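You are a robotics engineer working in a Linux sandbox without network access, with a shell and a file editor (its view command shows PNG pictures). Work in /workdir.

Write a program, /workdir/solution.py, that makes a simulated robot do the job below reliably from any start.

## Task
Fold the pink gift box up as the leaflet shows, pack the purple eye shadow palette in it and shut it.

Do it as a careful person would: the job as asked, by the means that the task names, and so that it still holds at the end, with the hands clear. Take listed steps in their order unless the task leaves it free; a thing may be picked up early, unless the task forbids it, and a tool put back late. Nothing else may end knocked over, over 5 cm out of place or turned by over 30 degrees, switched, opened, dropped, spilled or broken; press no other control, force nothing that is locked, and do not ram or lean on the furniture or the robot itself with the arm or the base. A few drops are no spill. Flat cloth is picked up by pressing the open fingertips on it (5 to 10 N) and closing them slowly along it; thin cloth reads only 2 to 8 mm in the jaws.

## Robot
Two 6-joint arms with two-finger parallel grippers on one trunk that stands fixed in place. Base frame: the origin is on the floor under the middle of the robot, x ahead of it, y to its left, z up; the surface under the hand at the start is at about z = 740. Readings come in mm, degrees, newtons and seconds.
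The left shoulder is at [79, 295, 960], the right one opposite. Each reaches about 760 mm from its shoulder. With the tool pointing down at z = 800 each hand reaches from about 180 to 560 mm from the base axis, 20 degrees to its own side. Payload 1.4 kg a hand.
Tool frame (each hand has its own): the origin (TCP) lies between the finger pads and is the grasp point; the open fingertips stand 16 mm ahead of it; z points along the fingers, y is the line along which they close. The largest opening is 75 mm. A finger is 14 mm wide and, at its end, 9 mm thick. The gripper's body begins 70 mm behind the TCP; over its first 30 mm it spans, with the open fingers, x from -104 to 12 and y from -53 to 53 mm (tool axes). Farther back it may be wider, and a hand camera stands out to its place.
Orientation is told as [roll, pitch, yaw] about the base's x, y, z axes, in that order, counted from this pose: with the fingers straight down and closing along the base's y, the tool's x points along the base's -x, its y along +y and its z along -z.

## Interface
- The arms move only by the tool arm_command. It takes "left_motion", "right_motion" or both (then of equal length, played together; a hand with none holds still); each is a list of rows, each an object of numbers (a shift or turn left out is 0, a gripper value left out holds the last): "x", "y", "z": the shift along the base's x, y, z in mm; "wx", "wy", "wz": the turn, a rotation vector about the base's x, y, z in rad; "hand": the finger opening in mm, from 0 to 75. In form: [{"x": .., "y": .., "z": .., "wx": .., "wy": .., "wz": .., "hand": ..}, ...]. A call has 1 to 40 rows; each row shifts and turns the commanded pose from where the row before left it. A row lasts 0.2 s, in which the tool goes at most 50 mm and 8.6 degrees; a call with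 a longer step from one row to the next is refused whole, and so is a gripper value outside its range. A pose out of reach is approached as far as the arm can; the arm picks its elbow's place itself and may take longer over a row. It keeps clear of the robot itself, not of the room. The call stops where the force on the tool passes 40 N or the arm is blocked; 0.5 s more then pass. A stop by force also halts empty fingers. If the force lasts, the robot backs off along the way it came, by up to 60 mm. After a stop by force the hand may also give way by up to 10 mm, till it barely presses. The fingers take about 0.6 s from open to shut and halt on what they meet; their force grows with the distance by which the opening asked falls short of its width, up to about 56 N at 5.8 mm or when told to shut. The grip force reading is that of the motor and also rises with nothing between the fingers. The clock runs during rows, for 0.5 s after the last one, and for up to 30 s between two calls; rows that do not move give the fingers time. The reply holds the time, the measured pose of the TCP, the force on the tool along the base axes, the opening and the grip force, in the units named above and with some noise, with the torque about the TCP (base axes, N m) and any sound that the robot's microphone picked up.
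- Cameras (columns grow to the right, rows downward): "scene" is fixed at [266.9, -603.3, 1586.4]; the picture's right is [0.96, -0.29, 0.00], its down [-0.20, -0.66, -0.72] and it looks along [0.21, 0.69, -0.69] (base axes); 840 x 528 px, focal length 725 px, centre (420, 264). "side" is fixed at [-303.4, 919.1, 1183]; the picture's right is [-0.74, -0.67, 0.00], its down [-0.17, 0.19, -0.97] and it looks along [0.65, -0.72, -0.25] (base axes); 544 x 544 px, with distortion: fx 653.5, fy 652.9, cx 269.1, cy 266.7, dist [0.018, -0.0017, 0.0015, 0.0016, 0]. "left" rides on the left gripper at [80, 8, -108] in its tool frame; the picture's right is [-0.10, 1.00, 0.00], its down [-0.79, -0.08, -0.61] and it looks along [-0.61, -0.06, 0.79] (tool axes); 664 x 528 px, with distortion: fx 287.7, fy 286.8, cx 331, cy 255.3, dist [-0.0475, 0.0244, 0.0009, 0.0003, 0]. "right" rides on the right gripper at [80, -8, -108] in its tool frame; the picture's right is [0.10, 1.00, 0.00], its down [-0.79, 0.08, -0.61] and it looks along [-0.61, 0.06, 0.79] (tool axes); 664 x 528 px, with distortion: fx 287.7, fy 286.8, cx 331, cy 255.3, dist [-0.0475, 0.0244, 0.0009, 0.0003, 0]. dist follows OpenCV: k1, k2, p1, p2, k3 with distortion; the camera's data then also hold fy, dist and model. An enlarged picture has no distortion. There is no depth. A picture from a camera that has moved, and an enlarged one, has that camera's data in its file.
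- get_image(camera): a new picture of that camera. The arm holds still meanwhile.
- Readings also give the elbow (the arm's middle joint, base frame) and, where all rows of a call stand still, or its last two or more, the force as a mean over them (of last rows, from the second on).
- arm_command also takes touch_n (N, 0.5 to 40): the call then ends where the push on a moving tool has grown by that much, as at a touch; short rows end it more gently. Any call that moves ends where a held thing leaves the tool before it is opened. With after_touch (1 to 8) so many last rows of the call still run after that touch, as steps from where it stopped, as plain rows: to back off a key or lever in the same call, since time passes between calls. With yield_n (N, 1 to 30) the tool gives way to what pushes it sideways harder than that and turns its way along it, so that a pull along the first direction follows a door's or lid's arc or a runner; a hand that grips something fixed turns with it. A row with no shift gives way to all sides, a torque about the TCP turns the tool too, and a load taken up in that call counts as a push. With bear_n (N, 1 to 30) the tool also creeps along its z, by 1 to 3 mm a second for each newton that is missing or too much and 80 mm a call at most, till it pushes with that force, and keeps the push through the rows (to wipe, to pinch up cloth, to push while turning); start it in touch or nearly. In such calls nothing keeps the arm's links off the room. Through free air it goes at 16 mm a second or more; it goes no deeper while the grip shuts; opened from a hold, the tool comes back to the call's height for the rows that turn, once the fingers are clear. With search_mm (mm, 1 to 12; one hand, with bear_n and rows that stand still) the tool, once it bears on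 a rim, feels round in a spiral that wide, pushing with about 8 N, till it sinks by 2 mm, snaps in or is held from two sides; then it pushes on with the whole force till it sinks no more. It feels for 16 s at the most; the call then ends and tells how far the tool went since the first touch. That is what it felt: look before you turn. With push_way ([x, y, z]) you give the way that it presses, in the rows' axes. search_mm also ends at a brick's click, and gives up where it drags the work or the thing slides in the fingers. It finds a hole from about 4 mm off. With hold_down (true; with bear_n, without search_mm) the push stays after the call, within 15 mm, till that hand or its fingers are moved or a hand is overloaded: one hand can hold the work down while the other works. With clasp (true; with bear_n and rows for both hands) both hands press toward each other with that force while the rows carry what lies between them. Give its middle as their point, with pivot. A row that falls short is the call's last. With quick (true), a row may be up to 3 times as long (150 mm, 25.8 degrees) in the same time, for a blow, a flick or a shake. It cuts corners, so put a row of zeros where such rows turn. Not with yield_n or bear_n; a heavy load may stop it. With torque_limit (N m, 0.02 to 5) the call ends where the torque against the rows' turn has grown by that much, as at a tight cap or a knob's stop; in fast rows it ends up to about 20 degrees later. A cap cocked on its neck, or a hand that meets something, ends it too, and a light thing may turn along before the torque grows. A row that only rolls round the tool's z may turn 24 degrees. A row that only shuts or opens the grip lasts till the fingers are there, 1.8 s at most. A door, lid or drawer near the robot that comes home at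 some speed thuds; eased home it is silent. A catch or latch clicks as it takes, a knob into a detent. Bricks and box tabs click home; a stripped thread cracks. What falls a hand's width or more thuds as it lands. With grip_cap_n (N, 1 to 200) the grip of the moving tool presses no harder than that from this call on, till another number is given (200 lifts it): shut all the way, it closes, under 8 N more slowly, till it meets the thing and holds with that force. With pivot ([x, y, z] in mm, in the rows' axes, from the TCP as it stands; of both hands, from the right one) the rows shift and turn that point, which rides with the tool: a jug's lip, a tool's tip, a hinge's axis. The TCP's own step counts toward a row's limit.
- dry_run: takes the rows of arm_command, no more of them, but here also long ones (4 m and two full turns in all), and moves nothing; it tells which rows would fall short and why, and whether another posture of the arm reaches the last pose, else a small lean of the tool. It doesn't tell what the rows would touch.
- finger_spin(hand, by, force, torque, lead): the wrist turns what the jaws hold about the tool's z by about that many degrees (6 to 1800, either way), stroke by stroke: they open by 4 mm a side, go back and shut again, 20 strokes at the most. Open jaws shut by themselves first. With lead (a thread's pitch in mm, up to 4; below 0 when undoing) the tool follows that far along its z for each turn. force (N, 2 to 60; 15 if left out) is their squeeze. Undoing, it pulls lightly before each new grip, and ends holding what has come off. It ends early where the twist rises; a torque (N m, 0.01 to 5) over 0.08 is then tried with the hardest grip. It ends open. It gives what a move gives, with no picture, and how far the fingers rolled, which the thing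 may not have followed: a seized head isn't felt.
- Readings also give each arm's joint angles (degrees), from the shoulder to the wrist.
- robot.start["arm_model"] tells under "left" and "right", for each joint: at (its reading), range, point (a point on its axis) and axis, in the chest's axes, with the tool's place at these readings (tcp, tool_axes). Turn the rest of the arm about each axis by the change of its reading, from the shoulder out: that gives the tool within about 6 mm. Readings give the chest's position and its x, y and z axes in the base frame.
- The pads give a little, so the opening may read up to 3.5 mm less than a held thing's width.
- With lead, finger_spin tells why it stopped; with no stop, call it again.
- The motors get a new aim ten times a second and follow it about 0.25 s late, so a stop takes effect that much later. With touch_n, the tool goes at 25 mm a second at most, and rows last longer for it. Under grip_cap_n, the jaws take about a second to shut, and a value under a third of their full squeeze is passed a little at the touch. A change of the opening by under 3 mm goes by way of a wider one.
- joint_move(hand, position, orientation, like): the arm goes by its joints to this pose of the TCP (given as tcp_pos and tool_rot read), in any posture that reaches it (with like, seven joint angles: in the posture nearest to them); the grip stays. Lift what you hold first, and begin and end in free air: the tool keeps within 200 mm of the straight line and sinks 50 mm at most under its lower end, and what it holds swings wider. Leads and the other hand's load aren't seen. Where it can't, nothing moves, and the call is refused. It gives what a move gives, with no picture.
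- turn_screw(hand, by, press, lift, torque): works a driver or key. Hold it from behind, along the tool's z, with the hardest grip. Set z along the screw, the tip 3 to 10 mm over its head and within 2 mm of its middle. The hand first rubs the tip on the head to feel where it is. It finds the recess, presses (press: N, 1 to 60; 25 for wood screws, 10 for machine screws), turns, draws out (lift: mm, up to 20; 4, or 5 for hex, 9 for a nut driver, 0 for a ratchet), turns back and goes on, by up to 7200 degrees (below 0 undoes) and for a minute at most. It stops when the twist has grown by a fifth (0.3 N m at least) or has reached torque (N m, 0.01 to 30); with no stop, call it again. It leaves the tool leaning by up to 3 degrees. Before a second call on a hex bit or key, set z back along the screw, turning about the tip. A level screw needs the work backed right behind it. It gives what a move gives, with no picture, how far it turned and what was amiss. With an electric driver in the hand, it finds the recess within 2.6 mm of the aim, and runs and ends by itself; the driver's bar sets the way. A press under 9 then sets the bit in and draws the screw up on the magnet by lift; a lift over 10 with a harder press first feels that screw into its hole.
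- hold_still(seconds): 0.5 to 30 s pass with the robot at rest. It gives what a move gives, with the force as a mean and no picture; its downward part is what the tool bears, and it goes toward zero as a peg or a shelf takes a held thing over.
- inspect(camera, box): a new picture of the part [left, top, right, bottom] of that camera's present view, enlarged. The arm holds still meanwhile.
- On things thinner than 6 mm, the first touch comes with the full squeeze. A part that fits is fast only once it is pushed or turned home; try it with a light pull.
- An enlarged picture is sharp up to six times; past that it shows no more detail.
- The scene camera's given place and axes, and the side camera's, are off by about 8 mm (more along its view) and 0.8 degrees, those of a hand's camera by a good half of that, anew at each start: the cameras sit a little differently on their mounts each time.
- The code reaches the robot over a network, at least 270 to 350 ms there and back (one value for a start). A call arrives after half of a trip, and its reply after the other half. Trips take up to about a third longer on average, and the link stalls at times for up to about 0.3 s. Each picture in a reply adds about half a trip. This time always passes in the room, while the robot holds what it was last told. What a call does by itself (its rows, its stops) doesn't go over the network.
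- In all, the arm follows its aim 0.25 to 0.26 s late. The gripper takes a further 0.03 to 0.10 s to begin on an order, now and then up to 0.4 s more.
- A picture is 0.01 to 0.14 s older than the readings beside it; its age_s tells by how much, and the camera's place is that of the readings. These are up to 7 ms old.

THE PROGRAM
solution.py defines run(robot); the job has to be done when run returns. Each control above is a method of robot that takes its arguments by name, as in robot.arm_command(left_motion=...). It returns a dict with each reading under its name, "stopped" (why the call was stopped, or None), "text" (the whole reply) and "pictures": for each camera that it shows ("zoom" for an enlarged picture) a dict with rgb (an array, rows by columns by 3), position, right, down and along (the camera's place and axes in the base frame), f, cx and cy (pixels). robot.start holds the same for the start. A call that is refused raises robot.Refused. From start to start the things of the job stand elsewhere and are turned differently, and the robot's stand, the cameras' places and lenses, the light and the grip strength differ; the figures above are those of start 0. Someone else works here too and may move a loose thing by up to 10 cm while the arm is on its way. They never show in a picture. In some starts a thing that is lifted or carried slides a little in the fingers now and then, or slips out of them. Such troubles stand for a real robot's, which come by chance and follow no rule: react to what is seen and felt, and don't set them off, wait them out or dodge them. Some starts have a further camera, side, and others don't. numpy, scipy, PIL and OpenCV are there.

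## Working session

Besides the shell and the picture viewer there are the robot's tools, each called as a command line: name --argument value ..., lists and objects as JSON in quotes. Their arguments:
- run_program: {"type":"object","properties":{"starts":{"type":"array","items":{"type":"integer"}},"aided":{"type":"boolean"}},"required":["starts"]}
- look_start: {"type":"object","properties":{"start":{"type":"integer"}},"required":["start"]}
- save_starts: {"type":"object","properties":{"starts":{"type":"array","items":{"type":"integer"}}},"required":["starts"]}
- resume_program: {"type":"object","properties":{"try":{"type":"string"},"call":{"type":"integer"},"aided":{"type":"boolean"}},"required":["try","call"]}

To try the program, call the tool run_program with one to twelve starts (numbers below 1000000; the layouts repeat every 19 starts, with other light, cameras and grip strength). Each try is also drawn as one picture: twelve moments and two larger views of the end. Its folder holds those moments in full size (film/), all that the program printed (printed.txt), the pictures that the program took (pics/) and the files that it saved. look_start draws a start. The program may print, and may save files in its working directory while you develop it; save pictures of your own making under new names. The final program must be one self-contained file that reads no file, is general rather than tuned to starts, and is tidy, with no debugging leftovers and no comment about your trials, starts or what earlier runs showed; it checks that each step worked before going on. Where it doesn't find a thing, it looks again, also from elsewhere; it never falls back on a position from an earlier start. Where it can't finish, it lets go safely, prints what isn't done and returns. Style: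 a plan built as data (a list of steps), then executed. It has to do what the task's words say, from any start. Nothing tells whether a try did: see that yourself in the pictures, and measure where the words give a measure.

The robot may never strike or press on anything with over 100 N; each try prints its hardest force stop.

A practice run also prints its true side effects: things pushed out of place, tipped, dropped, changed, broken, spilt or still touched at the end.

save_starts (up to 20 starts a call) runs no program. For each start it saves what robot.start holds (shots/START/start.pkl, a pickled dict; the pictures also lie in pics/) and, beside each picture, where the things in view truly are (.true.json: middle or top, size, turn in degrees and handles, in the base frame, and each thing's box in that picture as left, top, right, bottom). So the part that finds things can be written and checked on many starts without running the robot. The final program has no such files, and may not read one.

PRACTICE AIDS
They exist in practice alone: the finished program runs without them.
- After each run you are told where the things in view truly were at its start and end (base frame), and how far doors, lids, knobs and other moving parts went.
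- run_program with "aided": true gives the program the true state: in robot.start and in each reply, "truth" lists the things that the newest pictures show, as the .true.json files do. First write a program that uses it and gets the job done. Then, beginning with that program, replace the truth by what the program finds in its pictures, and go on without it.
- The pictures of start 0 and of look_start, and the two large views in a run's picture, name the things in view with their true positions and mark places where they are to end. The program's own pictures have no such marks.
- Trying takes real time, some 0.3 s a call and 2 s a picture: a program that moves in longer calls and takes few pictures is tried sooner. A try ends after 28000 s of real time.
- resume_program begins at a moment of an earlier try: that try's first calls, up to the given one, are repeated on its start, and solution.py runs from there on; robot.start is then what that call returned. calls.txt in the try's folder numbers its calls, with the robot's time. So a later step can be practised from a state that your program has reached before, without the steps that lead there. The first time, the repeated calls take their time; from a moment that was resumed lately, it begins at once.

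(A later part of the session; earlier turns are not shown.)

```bash
cd /workdir && cat core.py && cat dev.py
```

```text
import numpy as np, cv2, pickle, time
from scipy.spatial.transform import Rotation

HANDS = ("left", "right")
TABLE = 740.0


def vec(*a):
    return np.array(a, float)


def shift(x=0.0, y=0.0, z=0.0):
    T = np.eye(4)
    T[:3, 3] = x, y, z
    return T


def _turn(i, j, deg):
    T = np.eye(4)
    c, s = np.cos(np.radians(deg)), np.sin(np.radians(deg))
    T[i, i], T[i, j], T[j, i], T[j, j] = c, -s, s, c
    return T


def rx(deg):
    return _turn(1, 2, deg)


def ry(deg):
    return _turn(2, 0, deg)


def rz(deg):
    return _turn(0, 1, deg)


def twist(x):
    """Pose from a shift (mm) and a rotation vector (degrees)."""
    T = shift(*x[:3])
    T[:3, :3] = cv2.Rodrigues(np.radians(np.array(x[3:6], float)))[0]
    return T


def untwist(T):
    return np.r_[T[:3, 3], np.degrees(Rotation.from_matrix(T[:3, :3]).as_rotvec())]


def inv(T):
    I = np.eye(4)
    I[:3, :3] = T[:3, :3].T
    I[:3, 3] = -T[:3, :3].T @ T[:3, 3]
    return I


def apply(T, P):
    return np.asarray(P, float) @ T[:3, :3].T + T[:3, 3]


def gap(A, B):
    """Shift and turn, in the common outer frame, that lead from pose A to pose B."""
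    return np.r_[B[:3, 3] - A[:3, 3], untwist(B @ inv(A))[3:]]


def blend(A, B, u):
    d = gap(A, B) * u
    T = twist(np.r_[0, 0, 0, d[3:]]) @ A
    T[:3, 3] = A[:3, 3] + d[:3]
    return T


DOWN = ry(180)
TIP = shift(z=16)
LINKS = (20.0, 264.0, 252.2, 74.0)
ELBOW_BEND = 13.76
WRIST_TO_TIP = shift(44, 0, 166.3) @ TIP
Q_LOW, Q_HIGH = vec(-148, -88, 18, -88, -88, -118), vec(148, 118, 175, 88, 88, 118)
STIFFNESS = np.radians(vec(80, 80, 80, 10, 10, 10))
STICTION = vec(0.1, 0.3, 0.2, 0.2, 0.15, 0.15)
CAL_MEAN = np.r_[np.zeros(18), 0.05, 0.05, 0.15, 0.5, 0.5, 0.5]
CAL_SPREAD = np.r_[2, 2, 2, 4, 3, 4, 4, 4, 4, .5, .5, .5, 10, 10, 5, 1, 1, .5, .01, .08, .1, .2, .2, .01]


class Arm:
    def __init__(self, hand, start):
        self.hand, self.sign = hand, (-1 if hand == "left" else 1)
        self.root = shift(60, -300 * self.sign, 960)
        self.cal = CAL_MEAN.copy()
        along, right = vec(-0.609, 0.06 * self.sign, 0.791), vec(0.0975 * self.sign, 0.995, 0)
        along /= np.linalg.norm(along)
        right -= along * (right @ along)
        right /= np.linalg.norm(right)
        self.mount = shift(80, -8 * self.sign, -124)
        self.mount[:3, :3] = np.array([right, np.cross(along, right), along]).T
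        self.read(start)
        self.aim_q = self.q.copy()
        self.bias = np.zeros(6)
        self.drag = np.zeros(6)
        self.goal, self.push = self.pose(), np.zeros(6)
        self.opening, self.lost = self.width, False

    def read(self, reply):
        h, j = self.hand, reply[self.hand + "_joint angles"]
        self.q = vec(self.sign * j[0], j[1], j[3], j[4], self.sign * (j[5] - 90), self.sign * j[6])
        r = reply[h + "_tool_rot"]
        q = self.solve(shift(*reply[h + "_tcp_pos"]) @ rz(r[2]) @ ry(r[1]) @ rx(r[0]) @ DOWN @ TIP)
        if q is not None and np.abs(q - self.q).max() < 0.5:
            self.q = (self.q + q) / 2
        self.width = reply[h + "_grip_width"]

    def resync(self):
        self.aim_q, self.drag = self.q.copy(), np.zeros(6)
        self.goal, self.push, self.opening, self.lost = self.pose(), np.zeros(6), -9, True

    def chain(self, q):
        steps = (rz(q[0]), shift(LINKS[0]) @ ry(q[1]), shift(z=LINKS[1]) @ ry(q[2] - ELBOW_BEND),
                 shift(z=LINKS[2]) @ ry(q[3] + ELBOW_BEND), shift(z=LINKS[3]) @ rx(q[4]), rz(q[5]), WRIST_TO_TIP)
        frames = [self.root]
        for step in steps:
            frames.append(frames[-1] @ step)
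        return np.array(frames[1:])

    def solve(self, T):
        w = (inv(self.root) @ T @ inv(WRIST_TO_TIP))[:3, 3]
        heading = np.degrees(np.arctan2(w[1], w[0]))
        M = (rz(-heading) @ T)[:3, :3]
        pitch = np.arctan2(M[0, 2], M[2, 2]) % (2 * np.pi)
        r, z = np.hypot(w[0], w[1]) - LINKS[0] - LINKS[3] * np.sin(pitch), w[2] - LINKS[3] * np.cos(pitch)
        c = (r * r + z * z - LINKS[1] ** 2 - LINKS[2] ** 2) / (2 * LINKS[1] * LINKS[2])
        if abs(c) > 1:
            return None
        elbow = np.arccos(c)
        shoulder = np.arctan2(r, z) - np.arctan2(LINKS[2] * np.sin(elbow), LINKS[1] + LINKS[2] * c)
        q = np.degrees(vec(0, shoulder, elbow, pitch - shoulder - elbow, -np.arcsin(M[1, 2]), np.arctan2(M[1, 0], M[1, 1])))
        return q + vec(heading, 0, ELBOW_BEND, -ELBOW_BEND, 0, 0)

    def levers(self, q):
        """Joint torques (N m) for each newton at the fingertips, and those of the arm's weight."""
        C = self.chain(q)
        P, axes = C[:, :3, 3], C[np.arange(6), :3, [2, 1, 1, 1, 0, 2]]
        centres = np.array([(P[1] + P[2]) / 2, (P[2] + P[3]) / 2, (P[3] + P[4]) / 2, P[4], P[4] + 70 * axes[5]])
        weights = -9.81 * np.triu(np.ones((6, 6)))[:, 1:] * vec(1.2, 1.0, 0.45, 0.4, 0.6)
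        arm = (weights[:, :, None] * (centres[None] - P[:6, None])).sum(1)
        return np.c_[np.cross(axes, P[6] - P[:6]), axes] / 1000, (axes[:, 0] * arm[:, 1] - axes[:, 1] * arm[:, 0]) / 1000

    def _slip(self, cal):
        return self.root @ twist(cal[12:18]) @ inv(self.root)

    def true_pose(self, q, torque, cal=None):
        cal = self.cal if cal is None else cal
        return self._slip(cal) @ self.chain(q + cal[:6] + cal[18:] * torque)[6]

    def pose(self):
        J, weight = self.levers(self.q)
        return self.true_pose(self.q, weight - self.load())

    def load(self):
        """Joint torques with which the arm pushes on things."""
        lag = self.aim_q - self.bias - self.q
        return (lag - np.clip(lag, -STICTION, STICTION)) * STIFFNESS

    def camera(self, cal=None):
        return self.mount @ twist((self.cal if cal is None else cal)[6:12])

    def plan(self, T, push):
        """Motor angles at which the fingertips truly are at T, and the aim that makes them push so."""
        q = self.solve(inv(self._slip(self.cal)) @ T)
        if q is None:
            return None, None
        J, weight = self.levers(q)
        q = q - self.cal[:6] - self.cal[18:] * (weight - J @ push)
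        return q, q + J @ push / STIFFNESS

    def margin(self, T, push=np.zeros(6)):
        q = self.plan(T, push)[1]
        return -99 if q is None else min((q - Q_LOW).min(), (Q_HIGH - q).min())

    def force(self):
        """Push of the fingertips, from how far the joints lag behind their aim."""
        J = self.levers(self.q)[0][:, :3]
        w = 1 / (STICTION * STIFFNESS + 0.03)
        return np.linalg.lstsq(J * w[:, None], (self.aim_q - self.bias - self.q) * STIFFNESS * w, rcond=None)[0]

    def wrench(self):
        return np.linalg.solve(self.levers(self.q)[0], (self.aim_q - self.bias - self.q) * STIFFNESS)


class Trouble(Exception):
    pass


class Way:
    """A way point of the fingertips."""
    def __init__(self, T, push=(0, 0, 0), opening=None, speed=60, at=None, moment=(0, 0, 0), time=0):
        lever = np.zeros(3) if at is None else at - T[:3, 3]
        self.push = np.array(push, float) if len(push) == 6 else np.r_[push, np.cross(lever, push) + moment]
        self.T, self.opening, self.speed, self.time = T, opening, speed, time


class Body:
    def __init__(self, robot):
        self.robot = robot
        self.arms = {h: Arm(h, robot.start) for h in HANDS}
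        self.reply = robot.start
        self.heard = []

    def take(self, reply):
        self.reply = reply
        for arm in self.arms.values():
            arm.read(reply)

    def _track(self, arm, ways):
        out, T, push, opening = [], arm.goal, arm.push, None
        for way in ways:
            d = gap(T, way.T)
            n = int(np.ceil(max(1, np.linalg.norm(d[:3]) / (0.2 * way.speed), np.linalg.norm(d[3:]) / min(7, 0.07 * way.speed),
                                np.linalg.norm((way.push - push)[:3]) / 2.5, way.time / 0.2) - 1e-6))
            for u in np.arange(1, n + 1) / n:
                width = way.opening if opening is None or way.opening is None else opening + u * (way.opening - opening)
                out.append((blend(T, way.T, u), push + u * (way.push - push), width))
            T, push, opening = way.T, way.push, way.opening
        return out

    def _rows(self, arm, track):
        rows, states = [], []
        last_q, aim, drag, opening = arm.plan(arm.goal, arm.push)[0], arm.aim_q, arm.drag, arm.opening
        for T, push, width in track:
            q, want = arm.plan(T, push)
            if q is None or (want < Q_LOW - 2).any() or (want > Q_HIGH - 1).any():
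                raise Trouble("the %s arm cannot reach %s" % (arm.hand, T[:3, 3].round()))
            drag = np.clip(drag + (q - last_q), -STICTION, STICTION)
            want = want + drag + arm.bias
            d = gap(arm.chain(aim)[6] @ inv(TIP), arm.chain(want)[6] @ inv(TIP))
            row = dict(zip(("x", "y", "z", "wx", "wy", "wz"), map(float, np.r_[d[:3], np.radians(d[3:])])))
            if width is not None and (abs(width - opening) >= 3 or (width in (0, 75) and width != opening)):
                row["hand"] = opening = float(np.clip(width, 0, 75))
            rows.append(row)
            states.append((T, push, opening, want, drag))
            last_q, aim = q, want
        return rows, states

    def move(self, cap=None, **ways):
        options = {} if cap is None else {"grip_cap_n": cap}
        tracks = {h: self._track(self.arms[h], w) for h, w in ways.items()}
        n = max(map(len, tracks.values()))
        plans = {h: self._rows(self.arms[h], t + t[-1:] * (n - len(t))) for h, t in tracks.items()}
        for i in range(0, n, 40):
            self.take(self.robot.arm_command(**{h + "_motion": rows[i:i + 40] for h, (rows, _) in plans.items()}, **options))
            extra = [l[:150] for l in self.reply["text"].split("\n") if l and not l.startswith(("left_", "right_", "chest", "clock")) and "joints allow" not in l and "stops so far" not in l]
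            if extra:
                print("   NOTE", self.robot.calls, extra)
            for h, (_, states) in plans.items():
                arm = self.arms[h]
                arm.goal, arm.push, arm.opening, arm.aim_q, arm.drag = states[min(i + 40, n) - 1]
            if self.reply["stopped"] or "short" in self.reply["text"]:
                for h in plans:
                    self.arms[h].resync()
                return False
        return True

    def free(self, cap=None, **ways):
        """A move that ends in free air, where the readings show what the motors aim at."""
        done = self.move(cap, **ways)
        for h in ways:
            arm = self.arms[h]
            if done and arm.lost:
                arm.aim_q, arm.lost = arm.q + arm.drag + arm.bias, False
                arm.goal = arm.pose()
        return done

    def settle(self, hand, within=1.0, tries=3):
        """In free air: bring the fingertips to their goal in spite of the joints' friction."""
        arm = self.arms[hand]
        for _ in range(tries):
            if np.linalg.norm(gap(arm.pose(), arm.goal)[:3]) < within:
                break
            miss = arm.plan(arm.goal, arm.push)[0] - arm.q
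            keep, arm.bias = arm.bias, arm.bias + miss
            self.move(**{hand: [Way(arm.goal, arm.push)]})
            arm.bias = keep
from see import *
from skills import *
np.set_printoptions(suppress=True,precision=1,linewidth=170)
SHORT={'pink gift box':'box','purple eye shadow palette':'pal','left side':'sideL','right side':'sideR','left front ear':'fearL','right front ear':'fearR','left back ear':'bearL','right back ear':'bearR','front wall':'front','wall top':'top','inner wall':'inner','back wall':'back','lid':'lid','lid flap':'flap','left lid wing':'wingL','right lid wing':'wingR'}
class Spy:
    """wraps the robot and keeps the newest truth"""
    def __init__(s,robot): s._r=robot; s.start=robot.start; s.Refused=robot.Refused; s.T={}; s.clock=0; s.calls=0; s.states={}; s.log={}; s.things=None; s.note(robot.start)
    def note(s,r):
        s.clock=r.get('clock',s.clock)
        for t in r.get('truth',[]):
            n=SHORT.get(t['name']) or SHORT.get(t['name'].replace('pink gift box ',''))
            if n: s.T[n]=dict(t,at=s.clock)
    def __getattr__(s,n):
        def f(**k):
            s.snap(); r=getattr(s._r,n)(**k); s.note(r); s.calls+=1; s.log[s.calls]=(n,{a:b for a,b in r.items() if a not in('pictures','truth')}); return r
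        return f
    def snap(s):
        if s.things:
            body,eyes=s.things
            s.states[s.calls]=pickle.dumps(({h:body.arms[h].__dict__ for h in HANDS},{k:v for k,v in eyes.__dict__.items() if k not in('body','robot')},s.T))
    def box(s): b=s.T['box']; return vec(*b['centre'][:2],b['yaw'])
    def ang(s,*ns): return ' '.join('%s=%s%s'%(n,s.T[n]['now'] if n in s.T else None,'' if n in s.T and s.T[n]['at']==s.clock else '?') for n in ns)
PARK={'left':shift(270,330,930)@DOWN,'right':shift(270,-330,930)@DOWN}
def quick_cal(body,eyes,n=8):
    rs=np.random.RandomState(1); c=apply(flat(eyes.box),[0,30,0])
    body.move(**{h:[Way(PARK[h],speed=180)] for h in HANDS})
    for h in HANDS:
        arm=body.arms[h]; P=[]
        while len(P)<n:
            T=shift(*np.clip(c[:2]+rs.uniform(-70,70,2),[280,-100],[450,250]),rs.uniform(780,850))@rx(rs.uniform(-30,30))@ry(rs.uniform(-25,10))@rz(rs.uniform(-110,110))@DOWN
            cam=(T@arm.mount)[:3,3]
            if arm.margin(T)>10 and cam[2]>840 and cam[0]>230: P.append(T)
        P.sort(key=lambda T:arm.solve(T)[5])
        for T in P:
            body.move(**{h:[Way(T,speed=180,opening=75)]}); eyes.survey(h)
        body.move(**{h:[Way(PARK[h],speed=180)]})
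    print('cal',eyes.calibrate().max().round(1),len(eyes.shots),eyes.box)
def save(name,body,eyes,extra=None):
    pickle.dump(({h:body.arms[h].__dict__ for h in HANDS},{k:v for k,v in eyes.__dict__.items() if k not in('body','robot')},extra),open(name+'.pkl','wb'))
    print('SAVED',name,'after call',body.robot.calls)
def load(path,body,eyes):
    a,e,extra=pickle.load(open(path,'rb'))
    for h in HANDS: body.arms[h].__dict__.update(a[h])
    for arm in body.arms.values(): arm.push=np.r_[arm.push,0,0,0][:6]; arm.lost=False
    eyes.__dict__.update(e); return extra

sind=lambda a:np.sin(np.radians(a)); cosd=lambda a:np.cos(np.radians(a))
def session(f):
    def run(robot):
        robot=Spy(robot); body=Body(robot); eyes=Eyes(body)
        if robot.start['clock']>0:
            name,call=open('/workdir/resume.txt').read().split(); robot.calls=int(call)
            if name.startswith('008'): load('/workdir/runs/008_start7/cal.pkl',body,eyes)
            else:
                robot.states={k:v for k,v in pickle.load(open('/workdir/runs/%s/states.pkl'%name,'rb')).items() if k<=robot.calls}
                a,e,T=pickle.loads(robot.states[robot.calls]); eyes.__dict__.update(e); robot.T={**T,**robot.T}
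                for h in HANDS: body.arms[h].__dict__.update(a[h])
        robot.things=body,eyes
        try: f(robot,body,eyes)
        except Trouble as e: print('TROUBLE',e)
        finally: robot.snap(); pickle.dump(robot.states,open('states.pkl','wb')); pickle.dump(robot.log,open('log.pkl','wb'))
    return run
```

```bash
cd /workdir && cat skills.py
```

```text
from core import *
sind=lambda a:np.sin(np.radians(a)); cosd=lambda a:np.cos(np.radians(a))
CARD=3.0; OTHER={'left':'right','right':'left'}
FLAPS={'sideR':((76.5,0),0,43),'sideL':((-76.5,0),180,43),'wingR':((72,163),0,35),'wingL':((-72,163),180,35),'flap':((0,202.5),90,34.2),'inner':((0,-103),-90,44),'front':((0,-56.6),-90,48)}
def flat(p): return shift(p[0],p[1],TABLE)@rz(p[2])
wrap=lambda a:(a+180)%360-180
def stance(p,plates,lean=(0,0)):
    """Fingertips at p, their wide edge toward a heading, the hand leaning by a vector of degrees."""
    return twist(np.r_[p,-lean[1],lean[0],0])@rz(plates)@DOWN
class Worker:
    def __init__(s,body,eyes): s.body,s.eyes,s.arms=body,eyes,body.arms; s.verbose=1
    def go(s,hand,*ways,cap=None): return s.body.move(cap,**{hand:list(ways)})
    def fly(s,hand,*ways,cap=None): return s.body.free(cap,**{hand:list(ways)})
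    def show(s,tag,hand,H,*names):
        if not s.verbose: return
        a=s.arms[hand]; T=inv(H)@a.pose(); r=s.body.robot
        print(r.calls,tag,T[:3,3].round(),'tilt %.0f'%np.degrees(np.arcsin(T[0,2])),'F',(H[:3,:3].T@a.force()).round(),'w %.1f g %.0f'%(a.width,s.body.reply[hand+'_grasp_force']),r.ang(*names+(('top','front') if 'inner' in names else ())),r.box().round())
    def hinge(s,name):
        (x,y),turn,_=FLAPS[name]
        return s.eyes.base()@shift(x,y,CARD/2)@rz(turn)
    def grip_side(s,hand,poses,options=(90,-90)):
        arm=s.arms[hand]
        return max((rz(g)@DOWN for g in options),key=lambda G:min(arm.margin(T@G) for T in poses))
    def travel(s,hand,T,opening=None,height=815):
        """Up, over (turning the wrist the way its range allows) and down to T."""
        arm=s.arms[hand]; a,b=arm.goal,T; Z=np.zeros(6)
        near=np.linalg.norm(gap(a,b)[:2])<25 and np.linalg.norm(gap(a,b)[3:])<40
        def top(P):
            for pull in np.arange(0,.3,.02):
                U=shift(*(arm.root[:2,3]-P[:2,3])*pull,max(0,height-P[2,3]))@P
                if arm.margin(U)>2: return U
            raise Trouble('no way for the %s arm'%hand)
        ways=[]
        if not near:
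            a,b=top(a),top(b); qa,qb=arm.plan(a,Z)[0],arm.plan(b,Z)[0]
            ways=[Way(a,speed=150)]
            n=int(np.abs(qb-qa).max()//15)+1
            for u in np.arange(1,n+1)/n:
                q=qa+u*(qb-qa); ways.append(Way(top(arm.true_pose(q,arm.levers(q)[1])),opening=opening,speed=200))
        return s.fly(hand,*ways,Way(T,opening=opening,speed=120))
    def lift(s,hand,name,P=20,cap=15,to=45,hold=0,a=-5):
        """Grip a flat flap between its edge and its crease and roll it up."""
        D=FLAPS[name][2]; H=s.hinge(name); arm=s.arms[hand]
        G=s.grip_side(hand,[H@ry(-t) for t in(0,to)])
        span=lambda t,w,z=1.5:H@shift(a-8,0,z)@ry(-t)@shift(8+w/2)@G
        press=lambda t,w,x,p=P,fx=0,**k:Way(span(t,w),H[:3,:3]@vec(-fx,0,-p),at=apply(H,[x,0,1.5]),**k)
        w0=D-a+9
        s.travel(hand,span(-3,w0,12),w0); s.body.settle(hand)
        s.go(hand,Way(span(-3,w0,1),speed=30),press(-3,w0,a+14))
        s.go(hand,press(-3,D-a,a+14,fx=2,opening=0,time=.6),cap=cap); s.show('shut',hand,H,name)
        w=arm.width
        s.go(hand,*[press(t,w,a-6,fx=3,speed=50) for t in np.linspace(0,to,5)]); s.show('roll',hand,H,name)
        if hold: s.body.take(s.body.robot.hold_still(seconds=hold)); s.show('held',hand,H,name)
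        w=arm.width
        s.go(hand,press(to/2,w,a-6,speed=80),press(to/2,w,a-6,p=0,speed=80),press(to/2,w+12,a,p=0,opening=w+12,time=.6),cap=200)
        s.fly(hand,Way(shift(z=50)@arm.goal,speed=100)); s.show('free',hand,H,name)
    def prise(s,hand,name,rest,P=22,cap=15,fx=3,top=90,speed=50,span0=76,tmax=60,first=38,hold=0,off=0):
        """One fingertip stands on the card, the other takes the flap's edge and rolls it up."""
        D=FLAPS[name][2]; H=s.hinge(name); arm=s.arms[hand]
        G=s.grip_side(hand,[H@ry(-t) for t in(0,min(45,tmax))])@shift(off)
        span=lambda a,t,w,z=1.5:H@shift(a,0,z)@ry(-t)@shift(8+w/2)@G
        down=lambda p,x=0:H[:3,:3]@vec(x,0,-p); at=lambda x:apply(H,[x,G[1,3],1.5])
        edge=D*cosd(rest); a=edge-span0; lift=max(D*sind(rest)-1,0); w0=span0-1
        def hook(a,phi):
            E=vec(D*cosd(phi)+1.5*sind(phi)-a,D*sind(phi)-1.5*cosd(phi)-1.5); d=np.linalg.norm(E)
            t=min(tmax,np.degrees(np.arctan2(E[1],E[0])-np.arcsin(lift/d)))
            return t,E@(cosd(t),sind(t))-8
        s.travel(hand,span(a,-3,w0,12+lift),w0)
        s.go(hand,Way(span(a,-3,w0,1),speed=30),Way(span(a,-3,w0,1),down(P),at=at(a+22)))
        s.go(hand,Way(span(a,-3,edge-8-a),down(P,-fx),opening=0,at=at(a+22),time=.6),cap=cap); s.show('shut',hand,H,name)
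        a=edge-8-arm.width
        angles=np.linspace(3,first,4) if rest<5 else np.linspace(rest+3,top,6)
        ok=s.go(hand,*[Way(span(a,*hook(a,phi)),down(P-max(0,phi-50)/10,-fx),at=at(a+2),speed=speed) for phi in angles]); s.show('roll',hand,H,name)
        if hold: s.body.take(s.body.robot.hold_still(seconds=hold)); s.show('held',hand,H,name)
        T=arm.pose()
        s.go(hand,Way(arm.goal,arm.push,opening=75),Way(T,speed=100),cap=200)
        s.fly(hand,Way(shift(z=25)@T,speed=100),Way(span(-25,0,75,55),speed=100)); s.show('free',hand,H,name)
    def bend(s,hand,name,rest,to=143,hold=0,r=18):
        """Pinch the flap and bend it over with the wrist."""
        H=s.hinge(name); arm=s.arms[hand]
        G=s.grip_side(hand,[H@ry(-t) for t in(-25,to-90)])
        pin=lambda phi,r=r:H@ry(90-phi)@shift(z=r)@G; down=lambda p:vec(0,0,-p); at=H[:3,3]
        phi=min(rest+18,90)
        s.travel(hand,pin(phi,62),46)
        s.go(hand,*s.shut(pin(phi),46),cap=200); s.show('pinch',hand,H,name)
        M=lambda p:-H[:3,1]*7.8*(.425*p+7.5)*np.clip((p-rest)/40,0,1)
        s.go(hand,*[Way(pin(p),down(7),at=at,moment=M(p),speed=70) for p in np.linspace(phi+5,to,6)]); s.show('bent',hand,H,name)
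        if hold: s.body.take(s.body.robot.hold_still(seconds=hold)); s.show('held',hand,H,name)
        back=.575*(to-13)+5
        s.go(hand,*[Way(pin(p),down(4),at=at,speed=90) for p in np.linspace(to-10,back,4)],Way(pin(back),opening=40,time=.6))
        s.fly(hand,Way(pin(back,62),speed=100)); s.show('free',hand,H,name)
    def fold(s,hand,name,to=143,hold=0):
        for _ in range(4):
            s.eyes.look(); rest=s.eyes.angle(name)
            if rest>30: break
            s.prise(hand,name,rest)
        else: raise Trouble('%s does not rise'%name)
        if to: s.bend(hand,name,rest,to,hold)
    def both(s,cap=None,**ways):
        if not s.body.move(cap,**ways): raise Trouble('a move was stopped')
    def hover(s,hand,xy,lean):
        """Closed fingertips come to stand just over a point of the blank."""
        B=s.eyes.base(); arm=s.arms[hand]
        T=max((B@stance((*xy,CARD+1),h,lean) for h in(0,180)),key=arm.margin)
        s.travel(hand,shift(z=10)@T,0); return T
    def shut(s,T,start):
        return [Way(T,opening=start),Way(T,opening=9,time=.8),Way(T,opening=0,time=.4)]
    def ear_poses(s,B,name,side=85):
        sx,sy=(1 if name[-1]=='R' else -1),(1 if name[0]=='b' else -1)
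        H=B@shift(sx*76.5,sy*53.2,CARD/2)@ry(sx*(90-side))
        return lambda psi,g,z=19:H@rz(sy*(90+sx*psi))@shift(42,0,z)@rz(g)@DOWN
    def ear(s,hand,name,to=135,hold=0):
        """Pinch the ear and turn it in with the wrist, while the other hand holds the blank."""
        arm=s.arms[hand]; B=s.eyes.base(); pose=s.ear_poses(B,name,87); other=OTHER[hand]
        out=shift(*B[:3,0]*(1 if name[-1]=='R' else -1)*32*sind(87-s.eyes.angle('side'+name[-1])))
        g=max((0,180),key=lambda g:min(arm.margin(pose(p,g)) for p in np.linspace(2,to,9)))
        K=s.hover(other,*(((0,-120),(0,-20)) if name[0]=='b' else((25,150),(0,20))))
        s.travel(hand,out@pose(2,g,58),36); s.body.settle(hand,2)
        s.go(hand,*s.shut(out@pose(2,g),36),cap=200); s.show('pinch',hand,B,name,'side'+name[-1])
        s.both(**{other:[Way(K,speed=40),Way(K,(0,0,-12))],hand:[Way(out@pose(2,g),time=1.2),Way(pose(2,g))]+[Way(pose(p,g),speed=100) for p in np.linspace(20,to,9)]}); s.show('bent',hand,B,name,'side'+name[-1])
        if hold: s.body.take(s.body.robot.hold_still(seconds=hold))
        back=.575*(to-13)+10
        s.go(hand,*[Way(pose(p,g),speed=100) for p in np.linspace(to-10,back,5)])
        s.body.free(**{other:[Way(K,speed=100),Way(shift(z=10)@K)],hand:[Way(pose(back,g),opening=26,time=.6),Way(pose(back,g,58),speed=100)]}); s.show('free',hand,B,name,'side'+name[-1])
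    def shovel(s,hand,curl,to=90,hold=0,t=50):
        """One fingertip goes under the lifted inner wall and raises the whole front."""
        H=s.hinge('front'); arm=s.arms[hand]; other=OTHER[hand]; R=H[:3,:3]; way=lambda a:vec(cosd(a),0,sind(a))
        G=s.grip_side(hand,[H@shift(x,0,z)@ry(t) for x,z in((100,10),(0,70))])
        tip=lambda x,z,**k:Way(H@shift(x,0,z)@ry(t)@shift(-27)@G,**k)
        def arc(a,m,**k):
            g=a+curl+.6*m; p=43.1*way(a)+6.6*way(a+.3*m)+18*way(g)-1.5*way(g+90)
            return tip(p[0],max(p[2],5),push=R@way(a+90+.4*(g-a))*11.6*m/np.interp(g,(35,50,130),(85,67,63)),**k)
        K=s.hover(other,(0,2),(0,25)); P=vec(0,0,-20)
        s.travel(hand,tip(106,14).T,54); s.body.settle(hand,1.5)
        s.both(**{other:[Way(K,speed=40),Way(K,P)],hand:[tip(103,4.6,push=(0,0,-2))]})
        W=[tip(76,4.6,push=R@vec(-1,0,-1),time=.8)]+[arc(a,min(a,.425*a+7.5),time=.6) for a in np.linspace(8,to,9)]
        s.both(**{hand:W,other:[Way(K,P-w.push[:3]*vec(.4,.4,0),time=w.time) for w in W]}); s.show('up',hand,H,'inner','fearL','fearR')
        if hold: s.body.take(s.body.robot.hold_still(seconds=hold))
        rest=.575*(to-13)
        s.both(**{hand:[arc(a,a-rest,time=.6) for a in np.linspace(to,rest,4)[1:]],other:[Way(K,P,time=1.8)]})
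        s.body.free(**{hand:[Way(shift(*R@vec(45,0,8))@arm.goal,speed=100)],other:[Way(K,speed=100),Way(shift(z=10)@K)]}); s.show('free',hand,H,'inner','fearL','fearR')
    def roll(s,hand,rests,spot=29,slip=12,step=False):
        """One fingertip curls the inner wall over, the other comes to back the front wall, and they squeeze."""
        H=s.hinge('front'); arm=s.arms[hand]; other=OTHER[hand]; R=H[:3,:3]
        G=s.grip_side(hand,[H@shift(x,0,z)@ry(t) for x,z,t in((70,60,55),(0,15,0))])
        bent=lambda m,rest:max(rest+m,(m-7.5)/.425); moment=lambda a,rest:11.6*min(a-rest,.425*a+7.5)
        way=lambda a:vec(cosd(a),0,sind(a))
        def shape(a,m):
            top,inner=bent(m,rests[1]),bent(m,rests[2]); crest=43.1*way(a)+6.6*way(a+top); g=a+top+inner
            return crest+spot*way(g)-1.5*way(g+90),g
        W=[]
        for curl in(sum(rests[1:]),*np.arange(sum(rests[1:])+10,150,10)):
            m=next(m for m in np.arange(0,60,.25) if bent(m,rests[1])+bent(m,rests[2])>=curl)
            f=np.zeros(3); a=rests[0]; aim=np.interp(curl,(60,100),(slip,-slip-5))
            for _ in range(8):
                p,g=shape(a,m); f=way(g+90+aim)*11.6*m/(spot+2)/cosd(aim)
                a+=.6*(min(86,bent((p[0]*f[2]-p[2]*f[0])/11.6,rests[0]))-a)
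            turn=0
            if curl>105:
                a=max(a,last+2,np.interp(curl,(105,150),(74,86))); p,g=shape(a,m); f=-way(a)*np.linalg.norm(f)*.9; turn=moment(a,rests[0])-(p[0]*f[2]-p[2]*f[0])
            last=a; t=min(50,90-a+np.interp(curl,(60,110,150),(25,15,8)))
            w=round(np.interp(curl-sum(rests[1:]),(0,30),(24,48)) if curl<90 else min(48,(p@way(a+90)+1.5+np.interp(curl,(95,125),(9,0)))/cosd(t-90+a)))
            lead=np.interp(g-(90-t),(80,100),(8,0))
            T=H@shift(*p)@ry(t)@shift(lead+w/2)@G
            if s.verbose>1: print(np.round([curl,a,t,w,f[0],f[2],turn]))
            W.append(Way(T,R@f,opening=w,at=apply(H,p),moment=-H[:3,1]*turn,time=.6))
        K=s.hover(other,(0,2),(0,25)); P=vec(0,0,-22)
        s.travel(hand,shift(*R@vec(25,0,0))@W[0].T,24); s.body.settle(hand,1.5)
        s.both(cap=200,**{other:[Way(K,speed=40),Way(K,P)],hand:[Way(shift(*R@vec(6,0,0))@W[0].T)]})
        s.both(**{hand:W,other:[Way(K,P-w.push[:3]*vec(.4,.4,0),time=.6) for w in W[:-2]]+[Way(K,time=.6),Way(K@shift(z=-80),speed=150)]}); s.show('curl',hand,H,'inner','fearL','fearR')
        end=lambda a,h,w,p,M,**k:Way(H@ry(90-a)@shift(-3.3-w/4,0,h)@G,-R@way(a)*p,moment=-H[:3,1]*M,**k)
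        s.go(hand,end(min(88,last+6),18,0,14,450,opening=0,time=1)); s.show('shut',hand,H,'inner','fearL','fearR')
        s.go(hand,end(90,14,0,20,540,time=1)); s.show('press',hand,H,'inner','fearL','fearR')
        s.go(hand,end(90,14,0,6,400,time=.6),end(90,14,0,0,0,opening=22,time=1)); s.show('open',hand,H,'inner','fearL','fearR')
        s.fly(hand,end(90,70,0,0,0)); s.show('free',hand,H,'inner','fearL','fearR')
    def repose(s,goal):
        """Pinch a standing side and slide the box toward a pose, as far as one wrist can."""
        B=s.eyes.base(); now=vec(B[0,3],B[1,3],np.degrees(np.arctan2(B[1,0],B[0,0]))); d=goal-now; d[2]=wrap(d[2]); best=None
        for name in('sideL','sideR'):
            rest=s.eyes.angle(name)
            if rest<50: continue
            for hand in HANDS:
                for g in(90,-90):
                    G=s.hinge(name)@ry(90-rest)@shift(z=24)@rz(g)@DOWN; arm=s.arms[hand]
                    if arm.margin(G@shift(z=-40))<4: continue
                    path=[]; q=arm.solve(G)
                    for u in np.linspace(0,1,21):
                        T=shift(z=3)@flat(now+d*vec(u*u,u*u,u))@inv(flat(now))@G
                        if arm.margin(T)<4 or abs(arm.solve(T)[5]-q[5])>60: break
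                        path.append(T); q=arm.solve(T)
                    score=len(path)+min(map(arm.margin,path),default=0)/100
                    if best is None or score>best[0]: best=score,hand,G,path
        _,hand,G,path=best
        s.travel(hand,G@shift(z=-35),40); s.go(hand,*s.shut(G,40),cap=200)
        s.go(hand,*[Way(T,speed=90) for T in path]); T=shift(z=-3)@path[-1]
        s.go(hand,Way(T,time=.4),Way(T,opening=40,time=.6)); s.fly(hand,Way(T@shift(z=-40),speed=100)); s.eyes.look(); s.show('posed',hand,B,'sideL','sideR')
        return len(path)==21
    def carry(s,hand,src,dst,width=66):
        """src, dst: poses of the palette's middle"""
        arm=s.arms[hand]
        G=max((shift(z=-5)@rz(g)@DOWN for g in(0,180)),key=lambda G:min(arm.margin(src@G),max(arm.margin(dst@rz(k)@G) for k in(0,180))))
        dst=max((dst@rz(k) for k in(0,180)),key=lambda D:arm.margin(D@G))
        s.travel(hand,shift(z=35)@src@G,75); s.body.settle(hand); s.go(hand,Way(src@G),Way(src@G,opening=0,time=1),cap=25)
        print('grip',arm.width)
        s.travel(hand,shift(z=50)@dst@G); s.body.settle(hand); s.go(hand,Way(dst@G,speed=40),Way(dst@G,opening=width,time=.8),cap=200)
        s.fly(hand,Way(shift(z=60)@dst@G,speed=80))
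class Truth:
    def __init__(s,robot,off=np.zeros(3),dz=0): s.robot,s.off,s.dz=robot,off,dz
    def look(s):
        if s.robot.T['box']['at']!=s.robot.clock: s.robot.get_image(camera='scene')
    def base(s): return flat(s.robot.box()+s.off)@shift(z=s.dz)
    def angle(s,n): return s.robot.T[n]['now']+(s.robot.T['top']['now'] if n=='inner' else 0)
```

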